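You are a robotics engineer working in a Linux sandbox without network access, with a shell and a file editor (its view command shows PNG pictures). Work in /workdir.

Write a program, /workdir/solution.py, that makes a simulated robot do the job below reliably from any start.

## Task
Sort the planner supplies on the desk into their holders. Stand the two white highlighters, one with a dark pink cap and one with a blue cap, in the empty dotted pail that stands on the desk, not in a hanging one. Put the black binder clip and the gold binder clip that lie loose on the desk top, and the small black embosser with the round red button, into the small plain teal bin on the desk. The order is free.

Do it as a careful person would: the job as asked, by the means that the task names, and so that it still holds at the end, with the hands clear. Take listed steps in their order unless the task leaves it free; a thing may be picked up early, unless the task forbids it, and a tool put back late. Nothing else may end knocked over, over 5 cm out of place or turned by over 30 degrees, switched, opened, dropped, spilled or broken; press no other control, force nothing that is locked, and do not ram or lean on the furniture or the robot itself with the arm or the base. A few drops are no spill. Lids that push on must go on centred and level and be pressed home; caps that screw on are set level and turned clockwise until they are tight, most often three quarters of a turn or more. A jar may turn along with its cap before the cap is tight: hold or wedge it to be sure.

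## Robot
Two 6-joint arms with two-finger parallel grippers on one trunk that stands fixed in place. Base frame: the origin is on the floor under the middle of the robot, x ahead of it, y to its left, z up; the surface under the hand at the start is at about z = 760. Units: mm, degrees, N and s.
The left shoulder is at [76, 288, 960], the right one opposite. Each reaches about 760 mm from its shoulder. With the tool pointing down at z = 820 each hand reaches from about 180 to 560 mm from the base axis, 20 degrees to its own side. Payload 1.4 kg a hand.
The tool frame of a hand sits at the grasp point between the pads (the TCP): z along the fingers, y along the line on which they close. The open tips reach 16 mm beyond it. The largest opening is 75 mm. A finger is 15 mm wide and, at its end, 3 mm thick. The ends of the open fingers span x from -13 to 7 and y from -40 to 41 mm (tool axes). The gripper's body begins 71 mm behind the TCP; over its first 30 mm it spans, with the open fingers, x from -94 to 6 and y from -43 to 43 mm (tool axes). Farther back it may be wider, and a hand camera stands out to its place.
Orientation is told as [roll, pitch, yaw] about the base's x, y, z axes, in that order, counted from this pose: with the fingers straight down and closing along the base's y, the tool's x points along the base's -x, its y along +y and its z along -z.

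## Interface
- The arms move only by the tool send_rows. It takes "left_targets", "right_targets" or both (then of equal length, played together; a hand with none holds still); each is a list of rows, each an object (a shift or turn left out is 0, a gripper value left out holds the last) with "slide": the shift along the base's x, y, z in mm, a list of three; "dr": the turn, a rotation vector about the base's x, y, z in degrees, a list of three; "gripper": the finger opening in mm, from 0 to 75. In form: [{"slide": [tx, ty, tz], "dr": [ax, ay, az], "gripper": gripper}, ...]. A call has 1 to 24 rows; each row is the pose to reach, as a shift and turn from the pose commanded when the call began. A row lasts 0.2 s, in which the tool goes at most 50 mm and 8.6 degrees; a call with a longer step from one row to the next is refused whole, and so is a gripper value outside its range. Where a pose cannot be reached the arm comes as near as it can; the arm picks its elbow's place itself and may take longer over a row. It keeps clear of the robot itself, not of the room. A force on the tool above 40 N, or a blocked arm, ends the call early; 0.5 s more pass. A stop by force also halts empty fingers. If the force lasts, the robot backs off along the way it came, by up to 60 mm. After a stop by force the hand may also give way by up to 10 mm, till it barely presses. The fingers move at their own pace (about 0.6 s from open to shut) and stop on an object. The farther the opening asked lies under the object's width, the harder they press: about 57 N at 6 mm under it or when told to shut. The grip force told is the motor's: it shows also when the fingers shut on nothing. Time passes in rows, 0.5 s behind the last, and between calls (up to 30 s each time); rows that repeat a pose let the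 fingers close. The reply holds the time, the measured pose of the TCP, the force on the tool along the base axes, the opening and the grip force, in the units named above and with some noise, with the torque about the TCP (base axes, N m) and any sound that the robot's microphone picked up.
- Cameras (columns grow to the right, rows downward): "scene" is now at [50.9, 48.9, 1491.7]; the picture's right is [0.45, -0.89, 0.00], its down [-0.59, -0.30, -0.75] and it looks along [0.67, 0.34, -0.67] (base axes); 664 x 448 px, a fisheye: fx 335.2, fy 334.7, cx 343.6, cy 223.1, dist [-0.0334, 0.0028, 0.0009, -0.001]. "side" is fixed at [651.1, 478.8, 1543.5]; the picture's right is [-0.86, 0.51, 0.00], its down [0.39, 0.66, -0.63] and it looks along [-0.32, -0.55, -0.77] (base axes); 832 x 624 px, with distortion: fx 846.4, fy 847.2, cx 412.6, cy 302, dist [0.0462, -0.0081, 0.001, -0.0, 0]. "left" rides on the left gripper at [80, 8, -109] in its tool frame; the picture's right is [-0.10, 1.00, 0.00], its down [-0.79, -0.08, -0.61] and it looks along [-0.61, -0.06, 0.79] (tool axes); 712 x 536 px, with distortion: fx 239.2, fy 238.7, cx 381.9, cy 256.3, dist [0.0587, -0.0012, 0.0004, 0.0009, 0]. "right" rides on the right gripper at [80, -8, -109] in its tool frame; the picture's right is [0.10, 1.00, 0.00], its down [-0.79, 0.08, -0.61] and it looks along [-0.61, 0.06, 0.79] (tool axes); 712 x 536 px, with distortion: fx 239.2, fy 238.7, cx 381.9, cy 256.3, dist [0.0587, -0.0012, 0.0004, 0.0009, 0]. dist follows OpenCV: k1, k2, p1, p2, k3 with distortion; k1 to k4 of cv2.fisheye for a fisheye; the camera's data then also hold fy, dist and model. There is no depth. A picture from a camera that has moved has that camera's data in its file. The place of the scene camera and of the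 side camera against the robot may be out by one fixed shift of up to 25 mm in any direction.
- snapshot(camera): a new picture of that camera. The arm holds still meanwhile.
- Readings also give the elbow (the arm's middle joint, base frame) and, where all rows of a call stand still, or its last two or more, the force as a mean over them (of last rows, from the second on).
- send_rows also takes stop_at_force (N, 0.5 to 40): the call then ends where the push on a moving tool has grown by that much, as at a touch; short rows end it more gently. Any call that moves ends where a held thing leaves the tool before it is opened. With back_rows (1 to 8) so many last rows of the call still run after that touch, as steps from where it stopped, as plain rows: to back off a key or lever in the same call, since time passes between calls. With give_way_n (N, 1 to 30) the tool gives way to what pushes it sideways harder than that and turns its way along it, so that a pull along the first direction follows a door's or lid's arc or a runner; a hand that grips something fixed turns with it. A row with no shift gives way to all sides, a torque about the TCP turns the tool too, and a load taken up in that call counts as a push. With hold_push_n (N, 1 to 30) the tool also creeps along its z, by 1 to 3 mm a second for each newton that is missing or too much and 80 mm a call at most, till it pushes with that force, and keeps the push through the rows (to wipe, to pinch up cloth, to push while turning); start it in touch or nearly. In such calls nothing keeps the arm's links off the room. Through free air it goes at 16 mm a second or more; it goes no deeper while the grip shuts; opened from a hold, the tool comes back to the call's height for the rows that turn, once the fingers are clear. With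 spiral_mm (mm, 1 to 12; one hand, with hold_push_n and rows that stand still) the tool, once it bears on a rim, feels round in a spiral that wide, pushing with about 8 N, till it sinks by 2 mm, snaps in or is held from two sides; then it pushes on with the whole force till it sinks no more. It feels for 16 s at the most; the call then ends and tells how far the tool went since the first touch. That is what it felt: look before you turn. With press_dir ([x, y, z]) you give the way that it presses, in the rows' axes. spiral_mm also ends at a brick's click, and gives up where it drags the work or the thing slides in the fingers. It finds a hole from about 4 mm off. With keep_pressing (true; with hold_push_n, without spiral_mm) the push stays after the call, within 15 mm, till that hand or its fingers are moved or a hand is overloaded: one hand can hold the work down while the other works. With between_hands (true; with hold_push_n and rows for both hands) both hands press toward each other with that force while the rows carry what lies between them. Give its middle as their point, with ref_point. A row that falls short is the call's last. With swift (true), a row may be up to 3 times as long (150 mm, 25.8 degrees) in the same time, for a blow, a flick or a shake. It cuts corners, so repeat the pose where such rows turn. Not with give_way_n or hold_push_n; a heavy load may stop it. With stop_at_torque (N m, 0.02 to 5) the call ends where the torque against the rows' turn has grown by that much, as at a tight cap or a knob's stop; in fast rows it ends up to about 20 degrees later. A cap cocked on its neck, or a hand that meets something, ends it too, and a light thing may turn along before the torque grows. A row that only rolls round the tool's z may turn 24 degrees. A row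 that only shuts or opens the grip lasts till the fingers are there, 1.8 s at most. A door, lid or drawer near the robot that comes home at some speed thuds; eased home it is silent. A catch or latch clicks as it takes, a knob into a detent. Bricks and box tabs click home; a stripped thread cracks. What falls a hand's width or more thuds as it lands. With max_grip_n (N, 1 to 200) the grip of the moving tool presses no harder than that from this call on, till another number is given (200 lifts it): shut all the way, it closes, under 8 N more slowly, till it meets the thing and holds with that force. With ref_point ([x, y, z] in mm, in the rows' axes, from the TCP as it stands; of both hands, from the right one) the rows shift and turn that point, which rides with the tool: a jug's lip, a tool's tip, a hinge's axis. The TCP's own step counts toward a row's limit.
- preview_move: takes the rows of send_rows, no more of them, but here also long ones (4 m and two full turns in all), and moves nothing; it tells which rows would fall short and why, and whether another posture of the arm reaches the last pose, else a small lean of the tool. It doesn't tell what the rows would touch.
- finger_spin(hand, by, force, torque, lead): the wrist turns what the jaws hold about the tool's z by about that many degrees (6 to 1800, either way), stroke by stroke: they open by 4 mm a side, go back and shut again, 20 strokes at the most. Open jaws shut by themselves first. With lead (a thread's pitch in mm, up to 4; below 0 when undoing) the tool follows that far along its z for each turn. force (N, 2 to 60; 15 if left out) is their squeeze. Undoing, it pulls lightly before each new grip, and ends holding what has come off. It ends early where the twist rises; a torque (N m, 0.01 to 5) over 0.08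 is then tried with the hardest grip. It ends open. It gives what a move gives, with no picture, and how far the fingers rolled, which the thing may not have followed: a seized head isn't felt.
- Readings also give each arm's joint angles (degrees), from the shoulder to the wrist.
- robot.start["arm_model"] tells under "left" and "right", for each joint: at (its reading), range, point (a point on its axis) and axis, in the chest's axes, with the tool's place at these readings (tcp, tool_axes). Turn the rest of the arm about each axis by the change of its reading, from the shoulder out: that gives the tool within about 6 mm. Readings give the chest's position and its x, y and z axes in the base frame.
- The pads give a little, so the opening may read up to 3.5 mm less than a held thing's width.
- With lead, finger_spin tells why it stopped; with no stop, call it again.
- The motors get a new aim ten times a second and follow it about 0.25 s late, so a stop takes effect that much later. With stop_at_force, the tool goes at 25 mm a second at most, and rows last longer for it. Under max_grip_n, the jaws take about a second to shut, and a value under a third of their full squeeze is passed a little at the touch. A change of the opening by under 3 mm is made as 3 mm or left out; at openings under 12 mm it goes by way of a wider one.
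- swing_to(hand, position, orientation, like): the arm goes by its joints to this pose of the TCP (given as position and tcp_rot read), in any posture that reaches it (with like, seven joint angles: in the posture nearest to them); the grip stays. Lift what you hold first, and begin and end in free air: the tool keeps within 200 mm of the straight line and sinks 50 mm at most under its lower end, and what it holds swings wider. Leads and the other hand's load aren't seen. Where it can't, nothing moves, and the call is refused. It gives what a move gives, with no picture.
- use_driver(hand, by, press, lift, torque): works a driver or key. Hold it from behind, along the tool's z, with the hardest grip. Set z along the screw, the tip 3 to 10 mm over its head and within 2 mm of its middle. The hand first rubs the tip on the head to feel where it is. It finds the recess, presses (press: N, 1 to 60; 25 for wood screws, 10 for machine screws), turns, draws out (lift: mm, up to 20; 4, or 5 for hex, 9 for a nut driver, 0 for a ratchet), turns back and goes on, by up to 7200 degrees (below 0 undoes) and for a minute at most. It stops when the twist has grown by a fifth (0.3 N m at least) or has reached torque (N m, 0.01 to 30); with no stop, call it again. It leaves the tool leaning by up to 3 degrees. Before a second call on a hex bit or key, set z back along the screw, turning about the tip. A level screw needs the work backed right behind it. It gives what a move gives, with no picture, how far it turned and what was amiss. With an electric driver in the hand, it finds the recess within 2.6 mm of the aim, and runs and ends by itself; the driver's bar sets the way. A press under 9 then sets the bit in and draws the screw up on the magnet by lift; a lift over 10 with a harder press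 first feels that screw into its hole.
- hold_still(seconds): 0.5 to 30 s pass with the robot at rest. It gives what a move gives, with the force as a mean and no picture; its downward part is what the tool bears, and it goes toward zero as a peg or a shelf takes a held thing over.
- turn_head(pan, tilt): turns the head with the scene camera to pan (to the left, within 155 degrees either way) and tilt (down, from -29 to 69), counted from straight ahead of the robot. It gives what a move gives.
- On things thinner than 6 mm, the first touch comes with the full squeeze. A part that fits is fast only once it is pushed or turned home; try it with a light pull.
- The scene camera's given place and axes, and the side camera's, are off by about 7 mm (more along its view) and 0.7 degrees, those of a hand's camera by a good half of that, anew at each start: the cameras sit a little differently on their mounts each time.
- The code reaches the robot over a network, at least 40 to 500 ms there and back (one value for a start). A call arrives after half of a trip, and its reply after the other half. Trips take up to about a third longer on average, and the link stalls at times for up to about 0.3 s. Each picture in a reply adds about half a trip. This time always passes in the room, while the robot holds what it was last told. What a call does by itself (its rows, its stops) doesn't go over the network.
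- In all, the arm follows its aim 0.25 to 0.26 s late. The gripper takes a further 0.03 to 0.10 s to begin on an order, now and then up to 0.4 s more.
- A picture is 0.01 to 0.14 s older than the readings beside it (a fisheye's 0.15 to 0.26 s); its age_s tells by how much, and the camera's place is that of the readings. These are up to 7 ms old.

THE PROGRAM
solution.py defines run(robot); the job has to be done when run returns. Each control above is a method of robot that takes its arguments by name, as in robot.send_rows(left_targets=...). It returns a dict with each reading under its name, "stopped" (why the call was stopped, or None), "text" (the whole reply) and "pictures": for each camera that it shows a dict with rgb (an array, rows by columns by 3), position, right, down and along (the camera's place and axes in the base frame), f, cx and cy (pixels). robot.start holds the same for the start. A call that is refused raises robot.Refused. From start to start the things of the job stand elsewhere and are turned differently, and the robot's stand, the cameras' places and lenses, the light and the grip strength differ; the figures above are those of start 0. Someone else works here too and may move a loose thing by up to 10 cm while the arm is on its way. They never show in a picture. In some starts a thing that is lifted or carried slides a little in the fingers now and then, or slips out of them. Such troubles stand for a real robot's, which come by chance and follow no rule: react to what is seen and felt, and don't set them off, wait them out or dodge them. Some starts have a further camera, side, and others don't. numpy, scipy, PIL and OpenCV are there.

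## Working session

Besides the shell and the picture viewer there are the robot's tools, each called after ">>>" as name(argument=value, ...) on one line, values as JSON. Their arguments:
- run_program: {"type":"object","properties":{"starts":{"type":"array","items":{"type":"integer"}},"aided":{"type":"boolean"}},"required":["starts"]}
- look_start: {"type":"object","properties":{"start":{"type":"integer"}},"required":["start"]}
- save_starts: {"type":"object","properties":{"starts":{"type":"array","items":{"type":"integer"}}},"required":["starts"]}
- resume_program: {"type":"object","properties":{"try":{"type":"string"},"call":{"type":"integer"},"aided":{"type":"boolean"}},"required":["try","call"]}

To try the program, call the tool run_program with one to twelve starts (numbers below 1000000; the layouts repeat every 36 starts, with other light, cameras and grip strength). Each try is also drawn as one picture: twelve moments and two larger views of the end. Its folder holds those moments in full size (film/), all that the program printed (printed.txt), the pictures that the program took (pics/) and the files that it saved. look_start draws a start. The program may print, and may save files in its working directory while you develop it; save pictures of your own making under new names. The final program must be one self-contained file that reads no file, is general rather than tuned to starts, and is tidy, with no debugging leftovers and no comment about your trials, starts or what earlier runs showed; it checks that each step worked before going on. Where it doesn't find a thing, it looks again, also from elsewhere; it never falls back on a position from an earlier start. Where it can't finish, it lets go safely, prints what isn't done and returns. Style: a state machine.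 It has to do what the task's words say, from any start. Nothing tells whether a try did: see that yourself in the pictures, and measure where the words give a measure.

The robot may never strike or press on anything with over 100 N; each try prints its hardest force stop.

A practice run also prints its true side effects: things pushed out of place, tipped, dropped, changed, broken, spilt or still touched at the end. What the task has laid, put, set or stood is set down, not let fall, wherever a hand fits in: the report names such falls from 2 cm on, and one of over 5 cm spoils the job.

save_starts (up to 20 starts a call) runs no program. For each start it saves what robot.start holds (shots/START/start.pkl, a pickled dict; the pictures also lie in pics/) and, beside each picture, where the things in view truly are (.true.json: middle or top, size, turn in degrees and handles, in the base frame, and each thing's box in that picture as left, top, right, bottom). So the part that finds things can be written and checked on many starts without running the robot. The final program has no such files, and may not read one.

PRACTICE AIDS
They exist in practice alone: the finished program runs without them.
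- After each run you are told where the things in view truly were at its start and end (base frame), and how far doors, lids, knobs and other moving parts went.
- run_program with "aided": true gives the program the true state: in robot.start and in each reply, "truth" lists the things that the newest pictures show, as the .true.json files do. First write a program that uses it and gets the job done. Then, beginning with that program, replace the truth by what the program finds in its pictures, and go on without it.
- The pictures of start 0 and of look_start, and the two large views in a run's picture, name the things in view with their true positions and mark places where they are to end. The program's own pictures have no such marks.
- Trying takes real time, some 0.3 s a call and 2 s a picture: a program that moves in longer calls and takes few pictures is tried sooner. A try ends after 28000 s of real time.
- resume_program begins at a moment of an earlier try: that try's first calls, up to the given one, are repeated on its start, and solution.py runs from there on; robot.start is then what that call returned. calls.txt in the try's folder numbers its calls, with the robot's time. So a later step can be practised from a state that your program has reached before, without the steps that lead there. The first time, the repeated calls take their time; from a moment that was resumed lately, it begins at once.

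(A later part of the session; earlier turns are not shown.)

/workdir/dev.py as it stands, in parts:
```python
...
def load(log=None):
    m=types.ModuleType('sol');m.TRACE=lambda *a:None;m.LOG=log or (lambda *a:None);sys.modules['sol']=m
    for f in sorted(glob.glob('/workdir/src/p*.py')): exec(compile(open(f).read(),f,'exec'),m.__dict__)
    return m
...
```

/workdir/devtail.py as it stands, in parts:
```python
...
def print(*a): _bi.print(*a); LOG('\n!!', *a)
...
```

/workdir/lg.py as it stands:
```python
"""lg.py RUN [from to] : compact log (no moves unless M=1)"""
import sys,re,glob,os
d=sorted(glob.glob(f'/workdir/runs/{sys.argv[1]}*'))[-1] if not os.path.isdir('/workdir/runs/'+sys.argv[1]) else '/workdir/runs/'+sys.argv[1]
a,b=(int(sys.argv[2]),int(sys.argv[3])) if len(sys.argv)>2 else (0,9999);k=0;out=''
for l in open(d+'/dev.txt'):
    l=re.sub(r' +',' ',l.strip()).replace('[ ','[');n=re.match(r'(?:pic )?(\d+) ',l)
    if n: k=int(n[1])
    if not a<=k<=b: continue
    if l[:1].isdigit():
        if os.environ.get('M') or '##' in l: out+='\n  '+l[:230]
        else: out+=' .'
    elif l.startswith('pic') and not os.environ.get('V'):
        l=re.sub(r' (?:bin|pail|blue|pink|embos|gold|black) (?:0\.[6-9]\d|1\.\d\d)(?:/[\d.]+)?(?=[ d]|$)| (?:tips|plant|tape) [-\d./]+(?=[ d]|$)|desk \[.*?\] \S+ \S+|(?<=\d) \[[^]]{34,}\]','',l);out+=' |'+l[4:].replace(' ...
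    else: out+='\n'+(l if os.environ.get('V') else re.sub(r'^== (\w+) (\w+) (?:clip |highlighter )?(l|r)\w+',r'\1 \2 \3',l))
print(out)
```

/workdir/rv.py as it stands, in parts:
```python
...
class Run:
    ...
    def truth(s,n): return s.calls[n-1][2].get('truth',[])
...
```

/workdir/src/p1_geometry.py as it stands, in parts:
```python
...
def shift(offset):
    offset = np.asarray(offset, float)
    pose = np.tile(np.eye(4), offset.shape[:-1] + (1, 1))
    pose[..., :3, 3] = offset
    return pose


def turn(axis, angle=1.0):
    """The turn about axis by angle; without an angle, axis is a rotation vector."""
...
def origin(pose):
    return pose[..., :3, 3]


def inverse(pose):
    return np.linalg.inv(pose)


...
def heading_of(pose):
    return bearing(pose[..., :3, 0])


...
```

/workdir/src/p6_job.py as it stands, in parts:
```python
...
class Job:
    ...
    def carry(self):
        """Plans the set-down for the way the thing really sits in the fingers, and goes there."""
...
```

>>> run_program(starts=[38,39,5,42,43,44,45,46,49,50,51,53], aided=true)

```text
start 38: the program ran to its end; ended at 321 s after 186 calls; force stops 0; side effects: none; picture: runs/011_start38/film.png
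truly, at the start (base frame, mm): highlighter middle [401.0, -131.0, 766.0], turned 78.0 degrees; third dotted pail top [547.0, -58.0, 764.0], turned -113.0 degrees; highlighter middle [337.0, -37.0, 766.0], turned -75.0 degrees; flower embosser middle [499.0, 89.0, 770.0], turned -167.0 degrees; mini bin middle [450.0, 236.0, 790.0], turned 89.0 degrees; binder clip middle [419.0, 43.0, 768.0], turned -86.0 degrees; binder clip middle [355.0, 176.0, 768.0], turned -29.0 degrees; felt pen middle [489.0, -494.0, 821.0], turned -93.0 degrees; embosser button middle [496.0, 88.0, 801.0], slid to -0.0 (shut 0.0, open 7.0); foil press middle [518.0, -499.0, 792.0], turned -90.0 degrees; washi tape roll middle [450.0, 330.0, 767.0], turned -90.0 degrees; foil press power button middle [472.0, -677.0, 818.0], slid to -0.0 (shut 0.0, open 2.0); artificial succulent middle [595.0, 147.0, 827.0], turned -90.0 degrees; foil press reverse button middle [472.0, -727.0, 818.0], slid to -0.0 (shut 0.0, open 2.0); dotted pail middle [547.0, -58.0, 845.0], turned -113.0 degrees; memo pad middle [710.0, 145.0, 1014.0], turned -88.0 degrees
truly, at the end (base frame, mm): highlighter middle [544.0, -33.0, 830.0], turned 89.0 degrees; third dotted pail top [547.0, -58.0, 764.0], turned -113.0 degrees; highlighter middle [517.0, -65.0, 831.0], turned -157.0 degrees; flower embosser middle [447.0, 251.0, 783.0], turned -89.0 degrees; mini bin middle [454.0, 238.0, 790.0], turned 88.0 degrees; binder clip middle [478.0, 225.0, 779.0], turned -92.0 degrees; binder clip middle [446.0, 214.0, 772.0], turned 96.0 degrees; paint brush middle [385.0, 610.0, 764.0], turned -87.0 degrees; foil press power button middle [472.0, -677.0, 818.0], slid to -0.0 (shut 0.0, open 2.0); foil press reverse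 button middle [472.0, -727.0, 818.0], slid to -0.0 (shut 0.0, open 2.0); felt pen middle [489.0, -494.0, 821.0], turned -93.0 degrees; rubber stamp middle [440.0, 810.0, 792.0], turned -90.0 degrees
truly, parts that move: embosser button slides from 0 (shut) to 7 (open) mm: -0 at the start, -0 to 3 on the way, -0 at the end; foil press power button slides from 0 (shut) to 2 (open) mm: -0 at the start, -0 to -0 on the way, -0 at the end; foil press reverse button slides from 0 (shut) to 2 (open) mm: -0 at the start, -0 to -0 on the way, -0 at the end; foil press heat dial turns from 0 (shut) to 100 (open) degrees: 0 at the start, 0 to 0 on the way, 0 at the end; leather album cover turns from 0 (shut) to 175 (open) degrees: 0 at the start, 0 to 0 on the way, 0 at the end; second striped planner cover turns from 0 (shut) to 175 (open) degrees: 0 at the start, 0 to 0 on the way, 0 at the end; hutch drawer slides from 0 (shut) to 164 (open) mm: 0 at the start, 0 to 0 on the way, 0 at the end
Done: the gold clip is in the bin.
Done: the black clip is in the bin.
Done: the embosser is in the bin.
Done: the blue highlighter is in the pail.
Done: the pink highlighter is in the pail.
real 581 cpu 41 calls 186 pics 61

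start 39: the program ran to its end; ended at 321 s after 179 calls; force stops 0; side effects: none; picture: runs/011_start39/film.png
truly, at the start (base frame, mm): highlighter middle [382.0, -234.0, 766.0], turned -15.0 degrees; highlighter middle [394.0, -63.0, 766.0], turned 154.0 degrees; flower embosser middle [609.0, -10.0, 770.0], turned 107.0 degrees; mini bin middle [478.0, 169.0, 790.0], turned -5.0 degrees; binder clip middle [367.0, 52.0, 768.0], turned 170.0 degrees; binder clip middle [540.0, 53.0, 768.0], turned 32.0 degrees; dotted pail middle [541.0, -179.0, 845.0], turned -168.0 degrees; washi tape roll middle [500.0, 280.0, 767.0], turned -90.0 degrees; embosser button middle [608.0, -7.0, 801.0], slid to -0.0 (shut 0.0, open 7.0); artificial succulent middle [645.0, 97.0, 827.0], turned -90.0 degrees
truly, at the end (base frame, mm): highlighter middle [519.0, -159.0, 831.0], turned -65.0 degrees; third dotted pail top [538.0, -180.0, 764.0], turned -172.0 degrees; highlighter middle [545.0, -149.0, 831.0], turned 98.0 degrees; flower embosser middle [481.0, 170.0, 790.0], turned 166.0 degrees; mini bin middle [478.0, 169.0, 790.0], turned -5.0 degrees; binder clip middle [495.0, 184.0, 772.0], turned 83.0 degrees; binder clip middle [454.0, 174.0, 772.0], turned 85.0 degrees; paint brush middle [435.0, 560.0, 764.0], turned -87.0 degrees
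truly, parts that move: embosser button slides from 0 (shut) to 7 (open) mm: -0 at the start, -0 to -0 on the way, -0 at the end; hutch drawer slides from 0 (shut) to 164 (open) mm: 0 at the start, 0 to 0 on the way, 0 at the end; stapler arm turns from 0 (shut) to 9 (open) degrees: -0 at the start, -0 to -0 on the way, -0 at the end; foil press power button slides from 0 (shut) to 2 (open) mm: -0 at the start, -0 to -0 on the way, -0 at the end; foil press heat dial turns from 0 (shut) to 100 (open) degrees: 0 at the start, 0 to 0 on the way, 0 at the end
Done: the gold clip is in the bin.
Done: the black clip is in the bin.
Done: the embosser is in the bin.
Done: the blue highlighter is in the pail.
Done: the pink highlighter is in the pail.
real 568 cpu 37 calls 179 pics 58

start 5: the program ran to its end; ended at 309 s after 175 calls; force stops 0; side effects: none; picture: runs/011_start5/film.png
truly, at the start (base frame, mm): highlighter middle [423.0, -153.0, 766.0], turned 145.0 degrees; highlighter middle [454.0, -5.0, 766.0], turned 118.0 degrees; flower embosser middle [623.0, 5.0, 770.0], turned 46.0 degrees; mini bin middle [433.0, 210.0, 790.0], turned 100.0 degrees; binder clip middle [609.0, 103.0, 768.0], turned 171.0 degrees; binder clip middle [567.0, 113.0, 768.0], turned -3.0 degrees; felt pen middle [589.0, -494.0, 821.0], turned -93.0 degrees; washi tape roll middle [550.0, 330.0, 767.0], turned -90.0 degrees; foil press middle [618.0, -499.0, 792.0], turned -90.0 degrees; embosser button middle [626.0, 7.0, 801.0], slid to -0.0 (shut 0.0, open 7.0); artificial succulent middle [695.0, 147.0, 827.0], turned -90.0 degrees
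truly, at the end (base frame, mm): highlighter middle [645.0, -116.0, 829.0], turned 140.0 degrees; third dotted pail top [666.0, -122.0, 764.0], turned -153.0 degrees; highlighter middle [666.0, -103.0, 831.0], turned 66.0 degrees; flower embosser middle [432.0, 220.0, 802.0], turned 97.0 degrees; mini bin middle [432.0, 212.0, 790.0], turned 100.0 degrees; binder clip middle [428.0, 206.0, 787.0], turned -77.0 degrees; binder clip middle [434.0, 189.0, 772.0], turned -160.0 degrees
truly, parts that move: embosser button slides from 0 (shut) to 7 (open) mm: -0 at the start, -0 to 0.9 on the way, -0 at the end; hutch drawer slides from 0 (shut) to 164 (open) mm: 0 at the start, 0 to 0 on the way, 0 at the end; stapler arm turns from 0 (shut) to 9 (open) degrees: -0 at the start, -0 to -0 on the way, -0 at the end; foil press heat dial turns from 0 (shut) to 100 (open) degrees: 0 at the start, 0 to 0 on the way, 0 at the end
Done: the gold clip is in the bin.
Done: the black clip is in the bin.
Done: the embosser is in the bin.
Done: the blue highlighter is in the pail.
Done: the pink highlighter is in the pail.
real 539 cpu 37 calls 175 pics 59

start 42: the program ran to its end; ended at 368 s after 182 calls; force stops 0; side effects: none; picture: runs/011_start42/film.png
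truly, at the start (base frame, mm): highlighter middle [377.0, -116.0, 766.0], turned 58.0 degrees; third dotted pail top [599.0, -136.0, 764.0], turned 28.0 degrees; highlighter middle [376.0, -20.0, 766.0], turned -8.0 degrees; flower embosser middle [602.0, -16.0, 770.0], turned -111.0 degrees; mini bin middle [470.0, 178.0, 790.0], turned -11.0 degrees; binder clip middle [521.0, 68.0, 768.0], turned 53.0 degrees; binder clip middle [461.0, -73.0, 768.0], turned 14.0 degrees; dotted pail middle [599.0, -136.0, 845.0], turned 28.0 degrees; embosser button middle [601.0, -19.0, 801.0], slid to -0.0 (shut 0.0, open 7.0); washi tape roll middle [500.0, 280.0, 767.0], turned -90.0 degrees; artificial succulent middle [645.0, 97.0, 827.0], turned -90.0 degrees
truly, at the end (base frame, mm): highlighter middle [605.0, -119.0, 831.0], turned 41.0 degrees; third dotted pail top [599.0, -136.0, 764.0], turned 28.0 degrees; highlighter middle [577.0, -132.0, 829.0], turned -3.0 degrees; flower embosser middle [469.0, 186.0, 790.0], turned -12.0 degrees; mini bin middle [470.0, 178.0, 790.0], turned -11.0 degrees; binder clip middle [465.0, 156.0, 779.0], turned -13.0 degrees; binder clip middle [481.0, 192.0, 772.0], turned -12.0 degrees; paint brush middle [435.0, 560.0, 764.0], turned -87.0 degrees
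truly, parts that move: embosser button slides from 0 (shut) to 7 (open) mm: -0 at the start, -0 to -0 on the way, -0 at the end; hutch drawer slides from 0 (shut) to 164 (open) mm: 0 at the start, 0 to 0 on the way, 0 at the end; foil press power button slides from 0 (shut) to 2 (open) mm: -0 at the start, -0 to -0 on the way, -0 at the end
Done: the gold clip is in the bin.
Done: the black clip is in the bin.
Done: the embosser is in the bin.
Done: the blue highlighter is in the pail.
Done: the pink highlighter is in the pail.
real 602 cpu 38 calls 182 pics 60

start 43: the program ran to its end; ended at 365 s after 215 calls; force stops 0; side effects: none; picture: runs/011_start43/film.png
truly, at the start (base frame, mm): highlighter middle [461.0, -109.0, 766.0], turned 94.0 degrees; highlighter middle [396.0, -46.0, 766.0], turned 117.0 degrees; flower embosser middle [579.0, 61.0, 770.0], turned 93.0 degrees; mini bin middle [460.0, 119.0, 790.0], turned -82.0 degrees; binder clip middle [373.0, 94.0, 768.0], turned -134.0 degrees; binder clip middle [370.0, 172.0, 768.0], turned -68.0 degrees; felt pen middle [539.0, -494.0, 821.0], turned -93.0 degrees; washi tape roll middle [500.0, 330.0, 767.0], turned -90.0 degrees; embosser button middle [579.0, 64.0, 801.0], slid to -0.0 (shut 0.0, open 7.0); foil press middle [568.0, -499.0, 792.0], turned -90.0 degrees; artificial succulent middle [645.0, 147.0, 827.0], turned -90.0 degrees; foil press reverse button middle [522.0, -727.0, 818.0], slid to -0.0 (shut 0.0, open 2.0)
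truly, at the end (base frame, mm): highlighter middle [610.0, -113.0, 831.0], turned 101.0 degrees; third dotted pail top [619.0, -114.0, 764.0], turned 88.0 degrees; highlighter middle [599.0, -135.0, 831.0], turned -148.0 degrees; flower embosser middle [460.0, 119.0, 796.0], turned 96.0 degrees; mini bin middle [460.0, 119.0, 790.0], turned -82.0 degrees; binder clip middle [485.0, 107.0, 776.0], turned -156.0 degrees; binder clip middle [442.0, 130.0, 772.0], turned -75.0 degrees; paint brush middle [435.0, 610.0, 764.0], turned -87.0 degrees; foil press power button middle [522.0, -677.0, 818.0], slid to -0.0 (shut 0.0, open 2.0)
truly, parts that move: embosser button slides from 0 (shut) to 7 (open) mm: -0 at the start, -0 to -0 on the way, -0 at the end; foil press reverse button slides from 0 (shut) to 2 (open) mm: -0 at the start, -0 to -0 on the way, -0 at the end; foil press power button slides from 0 (shut) to 2 (open) mm: -0 at the start, -0 to -0 on the way, -0 at the end; foil press heat dial turns from 0 (shut) to 100 (open) degrees: 0 at the start, 0 to 0 on the way, 0 at the end; second striped planner cover turns from 0 (shut) to 175 (open) degrees: 0 at the start, 0 to 0 on the way, 0 at the end; hutch drawer slides from 0 (shut) to 164 (open) mm: 0 at the start, 0 to 0 on the way, 0 at the end; first striped planner cover turns from 0 (shut) to 175 (open) degrees: 0 at the start, 0 to 0 on the way, 0 at the end
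approach: the embosser is not where it was
lift: stopped in row 7 (right hand): the held thing left the tool; the commanded pose is now the measured one
release: the embosser has left the fingers
Done: the gold clip is in the bin.
Done: the black clip is in the bin.
Done: the embosser is in the bin.
Done: the blue highlighter is in the pail.
Done: the pink highlighter is in the pail.
real 647 cpu 47 calls 215 pics 72

start 44: the program ran to its end; ended at 315 s after 179 calls; force stops 0; side effects: none; picture: runs/011_start44/film.png
truly, at the start (base frame, mm): highlighter middle [376.0, -51.0, 766.0], turned 47.0 degrees; highlighter middle [404.0, 111.0, 766.0], turned 155.0 degrees; flower embosser middle [639.0, 27.0, 770.0], turned 125.0 degrees; mini bin middle [490.0, 282.0, 790.0], turned -3.0 degrees; binder clip middle [565.0, 159.0, 768.0], turned -39.0 degrees; binder clip middle [354.0, 230.0, 768.0], turned -144.0 degrees; dotted pail middle [564.0, -90.0, 845.0], turned 101.0 degrees; washi tape roll middle [500.0, 380.0, 767.0], turned -90.0 degrees; artificial succulent middle [645.0, 197.0, 827.0], turned -90.0 degrees; embosser button middle [637.0, 30.0, 801.0], slid to -0.0 (shut 0.0, open 7.0)
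truly, at the end (base frame, mm): highlighter middle [543.0, -70.0, 831.0], turned -21.0 degrees; highlighter middle [535.0, -99.0, 831.0], turned 12.0 degrees; flower embosser middle [483.0, 277.0, 791.0], turned 159.0 degrees; mini bin middle [489.0, 282.0, 790.0], turned -3.0 degrees; binder clip middle [519.0, 265.0, 787.0], turned 177.0 degrees; binder clip middle [499.0, 280.0, 772.0], turned -5.0 degrees; paint brush middle [435.0, 660.0, 764.0], turned -87.0 degrees
truly, parts that move: embosser button slides from 0 (shut) to 7 (open) mm: -0 at the start, -0 to 0.4 on the way, -0 at the end; foil press power button slides from 0 (shut) to 2 (open) mm: -0 at the start, -0 to -0 on the way, -0 at the end; hutch drawer slides from 0 (shut) to 164 (open) mm: 0 at the start, 0 to 0 on the way, 0 at the end
Done: the gold clip is in the bin.
Done: the black clip is in the bin.
Done: the embosser is in the bin.
Done: the blue highlighter is in the pail.
Done: the pink highlighter is in the pail.
real 550 cpu 35 calls 179 pics 59

start 45: the program ran to its end; ended at 354 s after 172 calls; force stops 0; side effects: none; picture: runs/011_start45/film.png
truly, at the start (base frame, mm): highlighter middle [570.0, -37.0, 766.0], turned 172.0 degrees; highlighter middle [441.0, -102.0, 766.0], turned 70.0 degrees; flower embosser middle [692.0, 2.0, 770.0], turned -106.0 degrees; mini bin middle [566.0, 139.0, 790.0], turned -8.0 degrees; binder clip middle [573.0, 34.0, 768.0], turned -16.0 degrees; binder clip middle [423.0, 4.0, 768.0], turned -2.0 degrees; dotted pail middle [567.0, -168.0, 845.0], turned 16.0 degrees; washi tape roll middle [550.0, 280.0, 767.0], turned -90.0 degrees
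truly, at the end (base frame, mm): highlighter middle [559.0, -157.0, 831.0], turned 22.0 degrees; third dotted pail top [567.0, -168.0, 764.0], turned 16.0 degrees; highlighter middle [586.0, -180.0, 829.0], turned -56.0 degrees; flower embosser middle [577.0, 140.0, 790.0], turned -96.0 degrees; mini bin middle [566.0, 139.0, 790.0], turned -8.0 degrees; binder clip middle [541.0, 133.0, 772.0], turned 88.0 degrees; binder clip middle [577.0, 143.0, 772.0], turned -5.0 degrees; paint brush middle [485.0, 560.0, 764.0], turned -87.0 degrees
truly, parts that move: embosser button slides from 0 (shut) to 7 (open) mm: -0 at the start, -0 to -0 on the way, -0 at the end; hutch drawer slides from 0 (shut) to 164 (open) mm: 0 at the start, 0 to 0 on the way, 0 at the end; stapler arm turns from 0 (shut) to 9 (open) degrees: -0 at the start, -0 to -0 on the way, -0 at the end; leather album cover turns from 0 (shut) to 175 (open) degrees: 0 at the start, 0 to 0 on the way, 0 at the end
Done: the gold clip is in the bin.
Done: the black clip is in the bin.
Done: the embosser is in the bin.
Done: the blue highlighter is in the pail.
Done: the pink highlighter is in the pail.
real 585 cpu 38 calls 172 pics 59

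start 46: the program ran to its end; ended at 370 s after 191 calls; force stops 0; side effects: none; picture: runs/011_start46/film.png
truly, at the start (base frame, mm): highlighter middle [448.0, -41.0, 766.0], turned -96.0 degrees; highlighter middle [408.0, -187.0, 766.0], turned -113.0 degrees; flower embosser middle [661.0, -2.0, 770.0], turned 1.0 degrees; mini bin middle [427.0, 121.0, 790.0], turned 100.0 degrees; binder clip middle [552.0, -95.0, 768.0], turned -149.0 degrees; binder clip middle [390.0, 11.0, 768.0], turned -127.0 degrees; washi tape roll middle [550.0, 280.0, 767.0], turned -90.0 degrees; dotted pail middle [671.0, -118.0, 845.0], turned -5.0 degrees
truly, at the end (base frame, mm): highlighter middle [667.0, -95.0, 829.0], turned 115.0 degrees; third dotted pail top [671.0, -118.0, 764.0], turned -5.0 degrees; highlighter middle [674.0, -147.0, 831.0], turned 70.0 degrees; flower embosser middle [430.0, 111.0, 792.0], turned 35.0 degrees; mini bin middle [428.0, 123.0, 790.0], turned 100.0 degrees; binder clip middle [440.0, 149.0, 788.0], turned 142.0 degrees; binder clip middle [428.0, 139.0, 772.0], turned -69.0 degrees; paint brush middle [485.0, 560.0, 764.0], turned -87.0 degrees
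truly, parts that move: embosser button slides from 0 (shut) to 7 (open) mm: -0 at the start, -0 to -0 on the way, -0 at the end; foil press heat dial turns from 0 (shut) to 100 (open) degrees: 0 at the start, 0 to 0 on the way, 0 at the end; second striped planner cover turns from 0 (shut) to 175 (open) degrees: 0 at the start, 0 to 0 on the way, 0 at the end; first striped planner cover turns from 0 (shut) to 175 (open) degrees: 0 at the start, 0 to 0 on the way, 0 at the end; hutch drawer slides from 0 (shut) to 164 (open) mm: 0 at the start, 0 to 0 on the way, 0 at the end
Done: the gold clip is in the bin.
Done: the black clip is in the bin.
Done: the embosser is in the bin.
Done: the blue highlighter is in the pail.
Done: the pink highlighter is in the pail.
real 592 cpu 41 calls 191 pics 60

start 49: the program ran to its end; ended at 387 s after 183 calls; force stops 0; side effects: none; picture: runs/011_start49/film.png
truly, at the start (base frame, mm): highlighter middle [514.0, -158.0, 766.0], turned 80.0 degrees; highlighter middle [424.0, -65.0, 766.0], turned -113.0 degrees; flower embosser middle [619.0, -35.0, 770.0], turned -48.0 degrees; mini bin middle [573.0, 129.0, 790.0], turned 78.0 degrees; binder clip middle [491.0, -12.0, 768.0], turned -166.0 degrees; binder clip middle [436.0, 89.0, 768.0], turned 26.0 degrees; dotted pail middle [642.0, -181.0, 845.0], turned 121.0 degrees; washi tape roll middle [550.0, 280.0, 767.0], turned -90.0 degrees; embosser button middle [621.0, -38.0, 801.0], slid to -0.0 (shut 0.0, open 7.0)
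truly, at the end (base frame, mm): highlighter middle [622.0, -178.0, 829.0], turned 178.0 degrees; third dotted pail top [642.0, -181.0, 764.0], turned 121.0 degrees; highlighter middle [616.0, -194.0, 831.0], turned 57.0 degrees; flower embosser middle [579.0, 123.0, 790.0], turned -15.0 degrees; mini bin middle [574.0, 129.0, 790.0], turned 78.0 degrees; binder clip middle [559.0, 146.0, 772.0], turned -102.0 degrees; binder clip middle [591.0, 130.0, 772.0], turned 84.0 degrees; paint brush middle [485.0, 560.0, 764.0], turned -87.0 degrees
truly, parts that move: embosser button slides from 0 (shut) to 7 (open) mm: -0 at the start, -0 to 2.4 on the way, -0 at the end; hutch drawer slides from 0 (shut) to 164 (open) mm: 0 at the start, 0 to 0 on the way, 0 at the end; stapler arm turns from 0 (shut) to 9 (open) degrees: -0 at the start, -0 to -0 on the way, -0 at the end
Done: the gold clip is in the bin.
Done: the black clip is in the bin.
Done: the embosser is in the bin.
Done: the blue highlighter is in the pail.
Done: the pink highlighter is in the pail.
real 617 cpu 38 calls 183 pics 61

start 50: the program ran to its end; ended at 319 s after 173 calls; force stops 0; side effects: none; picture: runs/011_start50/film.png
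truly, at the start (base frame, mm): highlighter middle [367.0, 22.0, 766.0], turned -120.0 degrees; highlighter middle [345.0, -179.0, 766.0], turned 68.0 degrees; flower embosser middle [623.0, 76.0, 770.0], turned -90.0 degrees; mini bin middle [335.0, 221.0, 790.0], turned 145.0 degrees; binder clip middle [455.0, 176.0, 768.0], turned -177.0 degrees; binder clip middle [488.0, 61.0, 768.0], turned -11.0 degrees; dotted pail middle [515.0, -53.0, 845.0], turned 156.0 degrees; washi tape roll middle [450.0, 330.0, 767.0], turned -90.0 degrees; artificial succulent middle [595.0, 147.0, 827.0], turned -90.0 degrees; embosser button middle [623.0, 73.0, 801.0], slid to -0.0 (shut 0.0, open 7.0); memo pad middle [710.0, 145.0, 1014.0], turned -88.0 degrees; note block middle [702.0, 62.0, 949.0], turned -90.0 degrees; note holder middle [701.0, 62.0, 944.0], turned -90.0 degrees; chipboard divider middle [515.0, 446.0, 761.0], turned -92.0 degrees
truly, at the end (base frame, mm): highlighter middle [529.0, -26.0, 831.0], turned -123.0 degrees; third dotted pail top [515.0, -53.0, 764.0], turned 156.0 degrees; highlighter middle [500.0, -70.0, 829.0], turned 61.0 degrees; flower embosser middle [327.0, 223.0, 790.0], turned -35.0 degrees; mini bin middle [335.0, 221.0, 790.0], turned 145.0 degrees; binder clip middle [322.0, 210.0, 772.0], turned -31.0 degrees; binder clip middle [323.0, 245.0, 772.0], turned 65.0 degrees; paint brush middle [385.0, 610.0, 764.0], turned -87.0 degrees; foil press power button middle [472.0, -677.0, 818.0], slid to -0.0 (shut 0.0, open 2.0); foil press reverse button middle [472.0, -727.0, 818.0], slid to -0.0 (shut 0.0, open 2.0); rubber stamp middle [440.0, 810.0, 792.0], turned -90.0 degrees; felt pen middle [489.0, -494.0, 821.0],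 turned -93.0 degrees
truly, parts that move: embosser button slides from 0 (shut) to 7 (open) mm: -0 at the start, -0 to -0 on the way, -0 at the end; foil press power button slides from 0 (shut) to 2 (open) mm: -0 at the start, -0 to -0 on the way, -0 at the end; foil press reverse button slides from 0 (shut) to 2 (open) mm: -0 at the start, -0 to -0 on the way, -0 at the end; foil press heat dial turns from 0 (shut) to 100 (open) degrees: 0 at the start, 0 to 0 on the way, 0 at the end; second striped planner cover turns from 0 (shut) to 175 (open) degrees: 0 at the start, 0 to 0 on the way, 0 at the end; hutch drawer slides from 0 (shut) to 164 (open) mm: 0 at the start, 0 to 0 on the way, 0 at the end; desk cupboard door turns from 0 (shut) to 100 (open) degrees: 0 at the start, 0 to 0 on the way, 0 at the end
Done: the gold clip is in the bin.
Done: the black clip is in the bin.
Done: the embosser is in the bin.
Done: the blue highlighter is in the pail.
Done: the pink highlighter is in the pail.
real 574 cpu 51 calls 173 pics 59

start 51: the program ran to its end; ended at 298 s after 174 calls; force stops 0; side effects: none; picture: runs/011_start51/film.png
truly, at the start (base frame, mm): highlighter middle [386.0, -171.0, 766.0], turned 95.0 degrees; third dotted pail top [494.0, -197.0, 764.0], turned 106.0 degrees; highlighter middle [323.0, -126.0, 766.0], turned 83.0 degrees; flower embosser middle [609.0, -45.0, 770.0], turned -150.0 degrees; mini bin middle [370.0, 179.0, 790.0], turned 102.0 degrees; binder clip middle [396.0, 69.0, 768.0], turned 24.0 degrees; binder clip middle [303.0, -8.0, 768.0], turned -161.0 degrees; dotted pail middle [494.0, -197.0, 845.0], turned 106.0 degrees; washi tape roll middle [450.0, 280.0, 767.0], turned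 -90.0 degrees; artificial succulent middle [595.0, 97.0, 827.0], turned -90.0 degrees; embosser button middle [606.0, -47.0, 801.0], slid to -0.0 (shut 0.0, open 7.0); page flag box middle [725.0, -115.0, 1102.0], turned -95.0 degrees; page flag box lid middle [725.0, -115.0, 1109.0], turned -95.0 degrees; clip tray middle [726.0, -77.0, 951.0], turned -90.0 degrees; highlighter middle [735.0, -191.0, 941.0], turned 0.0 degrees
truly, at the end (base frame, mm): highlighter middle [478.0, -222.0, 831.0], turned -101.0 degrees; third dotted pail top [494.0, -197.0, 764.0], turned 106.0 degrees; highlighter middle [484.0, -190.0, 825.0], turned -39.0 degrees; flower embosser middle [370.0, 190.0, 791.0], turned -58.0 degrees; mini bin middle [369.0, 182.0, 790.0], turned 102.0 degrees; binder clip middle [384.0, 154.0, 786.0], turned 102.0 degrees; binder clip middle [368.0, 175.0, 772.0], turned -78.0 degrees; paint brush middle [385.0, 560.0, 764.0], turned -87.0 degrees; foil press power button middle [472.0, -727.0, 818.0], slid to -0.0 (shut 0.0, open 2.0); felt pen middle [489.0, -544.0, 821.0], turned -93.0 degrees; foil press reverse button middle [472.0, -777.0, 818.0], slid to -0.0 (shut 0.0, open 2.0); rubber stamp middle [440.0, 760.0, 792.0], turned -90.0 degrees
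truly, parts that move: embosser button slides from 0 (shut) to 7 (open) mm: -0 at the start, -0 to 0.9 on the way, -0 at the end; foil press power button slides from 0 (shut) to 2 (open) mm: -0 at the start, -0 to -0 on the way, -0 at the end; foil press reverse button slides from 0 (shut) to 2 (open) mm: -0 at the start, -0 to -0 on the way, -0 at the end; leather album cover turns from 0 (shut) to 175 (open) degrees: 0 at the start, 0 to 0 on the way, 0 at the end; hutch drawer slides from 0 (shut) to 164 (open) mm: 0 at the start, 0 to 0 on the way, 0 at the end; first striped planner cover turns from 0 (shut) to 175 (open) degrees: 0 at the start, 0 to 0 on the way, 0 at the end
Done: the gold clip is in the bin.
Done: the black clip is in the bin.
Done: the embosser is in the bin.
Done: the blue highlighter is in the pail.
Done: the pink highlighter is in the pail.
real 540 cpu 38 calls 174 pics 60

start 53: the program ran to its end; ended at 332 s after 179 calls; force stops 0; side effects: none; picture: runs/011_start53/film.png
truly, at the start (base frame, mm): highlighter middle [446.0, -185.0, 766.0], turned -29.0 degrees; highlighter middle [437.0, -28.0, 766.0], turned 99.0 degrees; flower embosser middle [649.0, 54.0, 770.0], turned 66.0 degrees; mini bin middle [547.0, 233.0, 790.0], turned -95.0 degrees; binder clip middle [560.0, 65.0, 768.0], turned -150.0 degrees; binder clip middle [433.0, 195.0, 768.0], turned -63.0 degrees; felt pen middle [589.0, -494.0, 821.0], turned -93.0 degrees; washi tape roll middle [550.0, 330.0, 767.0], turned -90.0 degrees; foil press middle [618.0, -499.0, 792.0], turned -90.0 degrees; embosser button middle [651.0, 57.0, 801.0], slid to -0.0 (shut 0.0, open 7.0); foil press power button middle [572.0, -677.0,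 818.0], slid to -0.0 (shut 0.0, open 2.0); artificial succulent middle [695.0, 147.0, 827.0], turned -90.0 degrees
truly, at the end (base frame, mm): highlighter middle [650.0, -67.0, 830.0], turned -54.0 degrees; third dotted pail top [657.0, -92.0, 764.0], turned -153.0 degrees; highlighter middle [634.0, -84.0, 830.0], turned -34.0 degrees; flower embosser middle [556.0, 240.0, 793.0], turned 87.0 degrees; mini bin middle [546.0, 232.0, 790.0], turned -96.0 degrees; binder clip middle [528.0, 210.0, 788.0], turned -63.0 degrees; binder clip middle [539.0, 224.0, 772.0], turned -87.0 degrees; paint brush middle [485.0, 610.0, 764.0], turned -87.0 degrees
truly, parts that move: embosser button slides from 0 (shut) to 7 (open) mm: -0 at the start, -0 to -0 on the way, -0 at the end; foil press power button slides from 0 (shut) to 2 (open) mm: -0 at the start, -0 to -0 on the way, -0 at the end; hutch drawer slides from 0 (shut) to 164 (open) mm: 0 at the start, 0 to 0 on the way, 0 at the end; foil press heat dial turns from 0 (shut) to 100 (open) degrees: 0 at the start, 0 to 0 on the way, 0 at the end
Done: the gold clip is in the bin.
Done: the black clip is in the bin.
Done: the embosser is in the bin.
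Done: the blue highlighter is in the pail.
Done: the pink highlighter is in the pail.
real 582 cpu 36 calls 179 pics 59
```

```bash
cd /workdir && python3 lg.py 011_start43 | cut -c1-200 | sed -n '14,200p' | grep -vE "^(SURVEY|VERIFY)" | head -90
```

```text
CHOOSE None l gol 1.0 gol 4.9 gol 3.2 gol 29.6
APPROACH gold l . |26L cost 0.41 0.36 [0. 0.71 0. 0. 9.97 0.08 24.29] . . |29L cost 0.36 0.38 [0. 0.71 0. 0. 9.97 0.08 24.29] . . |32L bin 0.48 cost 0.38 0.4 [0. 0.71 0. 0. 9.97 0.08 24.29]
GRIP gold l .
LIFT gold l . |35L held:gold 0.45>0.54 [-0.2 -0.3 1. 0.2 -0.3 0. ]
CARRY gold l cost 0.54 [0.45 0.17 0.24 10.36 8.37 7.44 0. 0. ] .
LOWER gold l |37L held:gold 0.97>1.01 [-0.9 -0.3 1.8 0.1 -2.1 -0.1] pink 0.56/0.71 cost 0.54 0.53 . . |40L blue 0.45 pink 0.34 cost 0.53 0.53 . . |43L cost 0.53 0.53
RELEASE gold l . .
CHOOSE gold l bla 1.8 bla 54.4 bla 3.3 bla 1.9
APPROACH black l . |51L blue 0.28 pink 0.61(16) cost 0.68 0.69 [0. 0.83 -0. 0. 9.56 0.24 25.12] . . |54L blue 0.25 pink 0.51 cost 0.69 0.69 [0. 0.83 -0. 0. 9.56 0.24 25.12] . . |57L blue 0.08 cost 0.6
GRIP black l .
LIFT black l . |60L held:black 0.99>1.07 [-0.7 -0.4 1.6 0. -1.2 -0.2] blue 0.26
CARRY black l cost 1.06 [-0.98 0.04 0.12 -0.62 -1.51 17.02 0. 0. ] .
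LOWER black l |62L held:black 0.34>0.93 [-2.4 0.3 6.2 -0.2 -5.2 0.1] cost 1.06 0.98 . . . |66L cost 0.98 0.98 . . . . |71L cost 0.98 0.98
RELEASE black l . .
CHOOSE black l emb 2.0 emb 1.3 emb 1.4 emb 1.9
APPROACH embosser l . . |80L cost 0.46 0.34 [0.1 0.21 0.19 0. 4.96 0.15 22.1 ] . . . |84L blue 0.70(21) embos -0.03/0.70 |85S
!! approach: the embosser is not where it was
RECOVER embosser l . .
CALIBRATE embosser l
CHOOSE embosser l emb 1.6 emb 1.4 emb 1.2 emb 1.7
APPROACH embosser r . |92R pink 0.43 cost 0.37 0.32 [-1.48 0.4 0.03 0. 5.31 0.31 27.32] . . . |96R cost 0.32 0.32 [-1.48 0.4 0.03 0. 5.31 0.31 27.32] . . . . |101R cost 0.32 0.32 [-1.48 0.4 0.03 0. 5.
GRIP embosser r .
LIFT embosser r
  103 r t186 n7 at[499.5 -8.2 869.1] lag[1.1 -2. -6.7] F[-9 -6 -2] g25.2 ## stopped: stopped in row 7 (right hand): the held thing left the tool; the commanded pose is now the measured one; stopped in
!! lift: stopped in row 7 (right hand): the held thing left the tool; the commanded pose is now the measured one
RECOVER embosser r .
SIGHT embosser r . |106R held:embos -0.02>-0.02 [0.3 -0. -0.5 0. 0.3 -0. ]
CARRY embosser r cost 0.75 [-0.43 0.12 0.12 4.37 1.84 17.17 0. 0. ] .
LOWER embosser r |108R held:embos 0.01>0.01 [0. 0. 0. 0. 0. 0.] pail 0.52 cost 0.75 0.74 . . |111R cost 0.74 0.73 . . . . |116R cost 0.73 0.73
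RELEASE embosser r
!! release: the embosser has left the fingers
RECOVER embosser r . .
CALIBRATE embosser r
CHOOSE embosser r emb 1.6 emb 1.6 emb 1.2 emb 1.5
APPROACH embosser r . . |124R blue 0.53(49) cost 0.38 0.26 . . . |128R cost 0.26 0.26 . . |131R bin 0.57 pink 0.39 cost 0.26 0.27
GRIP embosser r .
LIFT embosser r . |134R held:embos 0.97>1.13 [-2.9 0.2 5.2 0.5 1.9 1. ] blue 0.84(24)
CARRY embosser r cost 1.03 [0.81 -0.12 0.12 4.13 -0.79 19.38 0. 0. ] .
LOWER embosser r |136R held:embos 1.19>1.19 [-0.1 0.1 0.1 -0. -0.1 -0.1] cost 1.03 1.03 . . . |140R cost 1.03 1.03 . . . |144R cost 1.03 1.03
RELEASE embosser r . .
CHOOSE embosser r blu 42.1 blu 0.6 blu 0.1 blu 0.4
APPROACH blue r . . |154R cost 0.02 0.0 . . . . |159R blue 1.02(37) cost 0.0 0.0 . . . |163R cost 0.0 0.0
GRIP blue r .
LIFT blue r . |166R held:blue 1.05>1.12 [-2.2 0.2 0.8 -0.1 -0.3 0. ]
SIGHT blue r . |168R held:blue 0.78>0.92 [1. -0.3 -6.8 0.2 3.9 -1.2]
CARRY blue r cost 0.3 [-0.99 0.13 0.01 -4.51 23.08 9.9 -9.53 -14.5 ] .
LOWER blue r |170R held:blue 0.59>0.63 [-0. -0.1 -1.8 -0.1 -1.5 -0. ] |171S cost 0.3 0.3 . . |174R cost 0.3 0.3 . . . |178R cost 0.3 0.3
RELEASE blue r . .
CHOOSE blue r pin 15.4 pin 2.5 pin 0.2 pin 1.5
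APPROACH pink r . . |187R cost 0.03 0.01 [0. 0.01 0. 51.19 10. 0. 25.84] . . |190R cost 0.01 0.01 [0. 0.01 0. 51.19 10. 0. 25.84] . . |193R cost 0.01 0.01 [0. 0.01 0. 51.19 10. 0. 25.84]
GRIP pink r .
LIFT pink r . |196R held:pink 1.05>1.09 [-1. -0.1 -0.3 -0. 0.3 -0. ]
SIGHT pink r . |198R held:pink 0.85>0.88 [0.3 0.1 -0.5 -0. 0.9 -0. ]
CARRY pink r cost 0.27 [-0.35 -0.04 0.03 3.04 17.77 8.65 -16.34 -1.38] .
LOWER pink r |200R held:pink 0.82>0.85 [-0.2 0.2 -0.4 -0.1 -0.2 -0.2] |201S cost 0.27 0.28 . . |204R cost 0.28 0.28 . . |207R cost 0.28 0.29
RELEASE pink r . .
CHOOSE pink r
FINISH pink r
!! Done: the gold clip is in the bin.
!! Done: the black clip is in the bin.
!! Done: the embosser is in the bin.
!! Done: the blue highlighter is in the pail.
!! Done: the pink highlighter is in the pail.
!! real 647 cpu 47 calls 215 pics 72
```

```bash
cd /workdir && cat > t7.py <<'E'
"""where things are let go in the bin and where they end (truth), in the bin's frame"""
from rv import *
m=load()
def binpose(T):
    b=[t for t in T if t['name']=='mini bin']
    return m.shift([*b[0]['centre'][:2],764])@m.turn(m.Z,b[0]['yaw']*m.DEG) if b else None
for name in sys.argv[1:]:
  R=Run(name,m);ns=sorted(R.by);out=name[4:]
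  for a,b in zip(ns,ns[1:]):
    for i,k in((7,'gold'),(8,'black'),(4,'emb')):
      if R.by[a]['after']['things'][i][0]=='HAND' and R.by[b]['after']['things'][i][0] in('HOLDER','RELEASED'):
        B=m.inverse(R.by[a]['after']['things'][0][1]);P=B@R.by[a]['after']['things'][i][1];Q=B@R.by[b]['after']['things'][i][1]
        out+=f'\n  {k} pic{a} est{m.origin(P).round()} yaw{m.heading_of(P)/m.DEG:.0f} tilt{np.degrees(np.arccos(P[2,2])):.0f} seen{m.origin(Q).round()} {m.heading_of(Q)/m.DEG:.0f}'
        for n in(a,b):
          T=R.truth(n);Bt=binpose(T)
          if Bt is not None: out+=' T'+''.join(str(m.carry(m.inverse(Bt),np.array([t['centre']]))[0].round().astype(int)) for t in T if t['name']==('flower embosser' if k=='emb' else 'binder clip') and np.hypot(*(np.array(t['centre'][:2])-Bt[:2,3]))<60)
  print(out)
E
python3 t7.py 011_start38 011_start39 011_start5 011_start44 011_start46 011_start49
```

```text
start38
  gold pic50 est[-10.  10.  12.] yaw0 tilt11 seen[-14.  16.  12.] -173 T[-9  4 20] T[-12   6   8]
  black pic80 est[-12.  -8.  24.] yaw-169 tilt25 seen[ -9. -23.  10.] -175 T[ -9 -12  25][-12   8   8] T[-10 -24  15][-12   8   8]
  emb pic112 est[-0. -1. 28.] yaw180 tilt2 seen[18. 14.  6.] -27 T[ 2 -2 40] T[13  7 19]
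start39
  gold pic49 est[-30.  -0.  21.] yaw92 tilt22 seen[-33.   2.  10.] 90 T[-19   0  25] T[-25   2   8]
  black pic80 est[  2. -12.  23.] yaw-169 tilt30 seen[-19.  22.   5.] 90 T[ 0  2 29][-25   2   8] T[ 1 17 16][-25   1   8]
  emb pic110 est[ 7.  4. 20.] yaw178 tilt7 seen[ 9. 10. 12.] 176 T[11  4 31] T[ 3  1 26]
start5
  gold pic45 est[28.  2. 26.] yaw-85 tilt52 seen[32.  0.  4.] -78 T[-10   1  29] T[-23   3   8]
  black pic73 est[12. -1. 22.] yaw11 tilt24 seen[9. 8. 9.] -170 T[-12   6  26][-23   3   8] T[-11   7  24][-23   3   8]
  emb pic103 est[ 6. 11. 32.] yaw-179 tilt3 seen[-18.  -9.  10.] 83 T[-6 -8 43] T[ 8 -1 38]
start44
  gold pic45 est[11.  3. 15.] yaw-9 tilt26 seen[ 5.  8. 13.] 171 T[ 8 -7 19] T[ 6 -1  8]
  black pic74 est[ 14. -13.  24.] yaw178 tilt37 seen[ 13. -23.  10.] -5 T[ 12 -11  34][ 6 -1  8] T[ 10 -12  24][ 6 -1  8]
  emb pic103 est[ 4.  0. 34.] yaw180 tilt8 seen[-10. -19.   6.] -166 T[ 1 -2 42] T[-6 -5 27]
start46
  gold pic45 est[12. -1. 16.] yaw-169 tilt23 seen[10.  1. 12.] -166 T[ 9  6 19] T[13  2  8]
  black pic76 est[15. -7. 23.] yaw10 tilt30 seen[25.  3.  6.] -175 T[ 12 -10  32][14  0  8] T[ 16 -17  24][13  1  8]
  emb pic115 est[-12.  -3.  31.] yaw-87 tilt9 seen[-14.  14.  10.] 143 T[-14   1  40] T[-12   0  28]
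start49
  gold pic46 est[-14.   2.  16.] yaw-171 tilt26 seen[-9. -6.  9.] 171 T[12 -5 25] T[10 -5  8]
  black pic75 est[-14.  -3.  30.] yaw5 tilt11 seen[-18.  -9.  10.] -154 T[11 10 35][10 -5  8] T[14 20 17][ 9 -6  8]
  emb pic104 est[ 7. 12. 29.] yaw90 tilt2 seen[11. 12. 11.] 103 T[ -7 -10  42] T[-5 -6 26]
```

```bash
cd /workdir && for r in 38 49 5; do awk '/== CARRY embosser/,/== VERIFY/' runs/011_start$r/dev.txt | sed -E 's/ (pail|blue|pink|plant|tape) [-0-9.\/()]+//g' | cut -c1-150; done; python3 - <<'E'
from rv import *
m=load()
for r in('011_start38','011_start49'):
    R=Run(r,m);print([(n+1,t.get('value',t)) for n in range(len(R.calls)) for t in R.truth(n+1) if t['name']=='embosser button'][-3:])
E
```

```text
== CARRY embosser left cost 1.71 [ 1.72 -0.02  0.03  0.26 -0.66  3.    0.    0.  ]
    106 l t191 n13 at[453.2 227.9 910.3] lag[ 0.5 -0.3  4. ] F[0 0 0] g34.6
== LOWER embosser left
  pic 107 left: held:embos 0.60>0.71 [ 1.4  0.6  0.6 -0.3  0.7 -0.9] bin 0.62/0.47 cost 1.71 1.7 [ 1.72 -0.02  0.03  0.35 -0.49  3.    0.    0.  ]
    108 l t193 n4 at[452.4 228.6 888.4] lag[ 0.1 -0.8  3.6] F[0 0 2] g34.6 err[-0.7 -0.5 -0.5]
    109 l t195 n5 at[453.3 228.6 857.6] lag[ 0.8 -1.3  3.8] F[ 0 -1  1] g34.6 err[ 0.2 -0.5  0.3]
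  pic 110 left: bin 0.49/0.47 cost 1.7 1.7 [ 1.72 -0.02  0.03  0.35 -0.49  3.    0.    0.  ]
    111 l t197 n5 at[453.3 228.2 837.3] lag[ 1.5 -2.2 13.6] F[0 0 6] g34.6 err[ 0.2 -0.9  9.6]
  pic 112 left: bin 0.41/0.47 cost 1.7 1.7 [ 1.72 -0.02  0.03  0.35 -0.49  3.    0.    0.  ]
== RELEASE embosser left
    113 l t199 n2 at[453.  227.7 840.9] lag[ 1.2 -2.7 17.3] F[0 0 1] g43.3
    114 l t201 n7 at[451.9 230.1 880.8] lag[-3.  -1.5 -8.7] F[ 0  0 -2] g43.3 err[ -1.1   1.  -26. ]
== VERIFY embosser left
== CARRY embosser left cost 1.84 [ 0.35 -0.01 -0.08  5.13  0.92  4.05  0.    0.  ]
    96 l t211 n12 at[571.1 131.2 903.7] lag[-2.6 -1.4 -6.2] F[-4  2 -1] g34.2
== LOWER embosser left
  pic 97 left: held:embos 1.12>1.21 [-0.6  0.2  1.6 -0.7  0.6 -0. ] bin 0.89 cost 1.84 1.84 [ 0.34 -0.01 -0.08  5.43  0.9   4.04  0.    0.  ]
    98 l t213 n4 at[570.1 133.6 888.3] lag[ -4.3  -0.1 -10.8] F[ 5 -3  0] g34.2 err[-1.6  1.2 -4.6]
    99 l t215 n5 at[572.9 132.8 870.5] lag[-3.3  0.3 -1.8] F[ 0 -1  0] g34.2 err[1.2 0.4 9.1]
  pic 100 left: bin 0.78 cost 1.84 1.84 [ 0.34 -0.01 -0.08  5.43  0.9   4.04  0.    0.  ]
    101 l t218 n4 at[571.1 133.  860.8] lag[-3.8  0.9 -2.3] F[-6  2 -1] g34.2 err[-0.6  0.6 -0.6]
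    102 l t220 n5 at[578.8 130.  844.1] lag[ 3.3 -1.8 10.4] F[2 0 3] g34.2 err[ 7.1 -2.5 12.4]
    103 l t222 n5 at[581.4 129.9 839.8] lag[13.4 -4.7 29.3] F[-2  0  6] g34.2 err[ 9.7 -2.5 18.9]
  pic 104 left: bin 0.80 cost 1.84 1.85 [ 0.34 -0.01 -0.08  5.43  0.9   4.04  0.    0.  ]
== RELEASE embosser left
    105 l t224 n2 at[576.9 131.1 825.1] lag[ 8.1 -3.  13.1] F[0 0 2] g43.3
    106 l t226 n8 at[564.4 135.3 886.6] lag[ -1.1   0.8 -11. ] F[-2  1 -2] g43.3 err[ -7.3   2.9 -24.3]
== VERIFY embosser left
== CARRY embosser left cost 1.59 [ 0.4   0.05 -0.08  0.78  0.26  3.01  0.    0.  ]
    97 l t181 n13 at[437.7 209.8 905.7] lag[-2.9  0.5 -6.2] F[ 2 -1 -1] g45.4
== LOWER embosser left
  pic 98 left: held:embos 1.31>1.31 [-0.  -0.  -0.1  0.   0.1 -0. ] bin 0.82 cost 1.59 1.59 [ 0.4   0.04 -0.08  0.78  0.25  3.    0.    0.  ]
    99 l t183 n4 at[441.  208.2 900.5] lag[-2.5 -0.6  0.2] F[2 0 1] g45.4 err[ 0.4 -1.1  6.5]
    100 l t185 n6 at[440.4 210.1 863.3] lag[-2.5  0.   1.1] F[ 2 -3  0] g45.4 err[-0.2  0.7  0.8]
  pic 101 left: bin 0.72 cost 1.59 1.59 [ 0.4   0.04 -0.08  0.78  0.25  3.    0.    0.  ]
    102 l t187 n5 at[450.6 206.9 844.6] lag[ 8.  -2.7 12.7] F[-4  0  4] g45.4 err[ 9.9 -2.5 11.8]
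  pic 103 left: bin 0.67/0.50 cost 1.59 1.59 [ 0.4   0.04 -0.08  0.78  0.25  3.    0.    0.  ]
== RELEASE embosser left
    104 l t189 n2 at[448.  208.3 841.5] lag[ 5.1 -1.6  8.9] F[-1 -1  3] g54.4
    105 l t191 n7 at[435.4 211.4 895.9] lag[-2.   1.1 -6.9] F[ 0  1 -5] g54.4 err[ -5.2   2.  -16.1]
== VERIFY embosser left
[(135, {'name': 'embosser button', 'centre': [446.0, 258.0, 813.0], 'handles': [[446.0, 264.0, 826.0]], 'moves': 'slides', 'axis': [0.01, -0.33, -0.94], 'now': -0.0, 'shut_open': [0.0, 7.0]}), (147, {'name': 'embosser button', 'centre': [446.0, 258.0, 813.0], 'handles': [[446.0, 264.0, 826.0]], 'moves': 'slides', 'axis': [0.01, -0.33, -0.94], 'now': -0.0, 'shut_open': [0.0, 7.0]}), (148, {'name': 'embosser button', 'centre': [446.0, 258.0, 813.0], 'handles': [[446.0, 264.0, 826.0]], 'moves': 'slides', 'axis': [0.01, -0.33, -0.94], 'now': -0.0, 'shut_open': [0.0, 7.0]})]
[(158, {'name': 'embosser button', 'centre': [582.0, 122.0, 821.0], 'handles': [[581.0, 123.0, 836.0]], 'moves': 'slides', 'axis': [0.0, 0.0, -1.0], 'now': -0.0, 'shut_open': [0.0, 7.0]}), (179, {'name': 'embosser button', 'centre': [582.0, 122.0, 821.0], 'handles': [[581.0, 123.0, 836.0]], 'moves': 'slides', 'axis': [0.0, 0.0, -1.0], 'now': -0.0, 'shut_open': [0.0, 7.0]}), (180, {'name': 'embosser button', 'centre': [582.0, 122.0, 821.0], 'handles': [[581.0, 123.0, 836.0]], 'moves': 'slides', 'axis': [0.0, 0.0, -1.0], 'now': -0.0, 'shut_open': [0.0, 7.0]})]
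```

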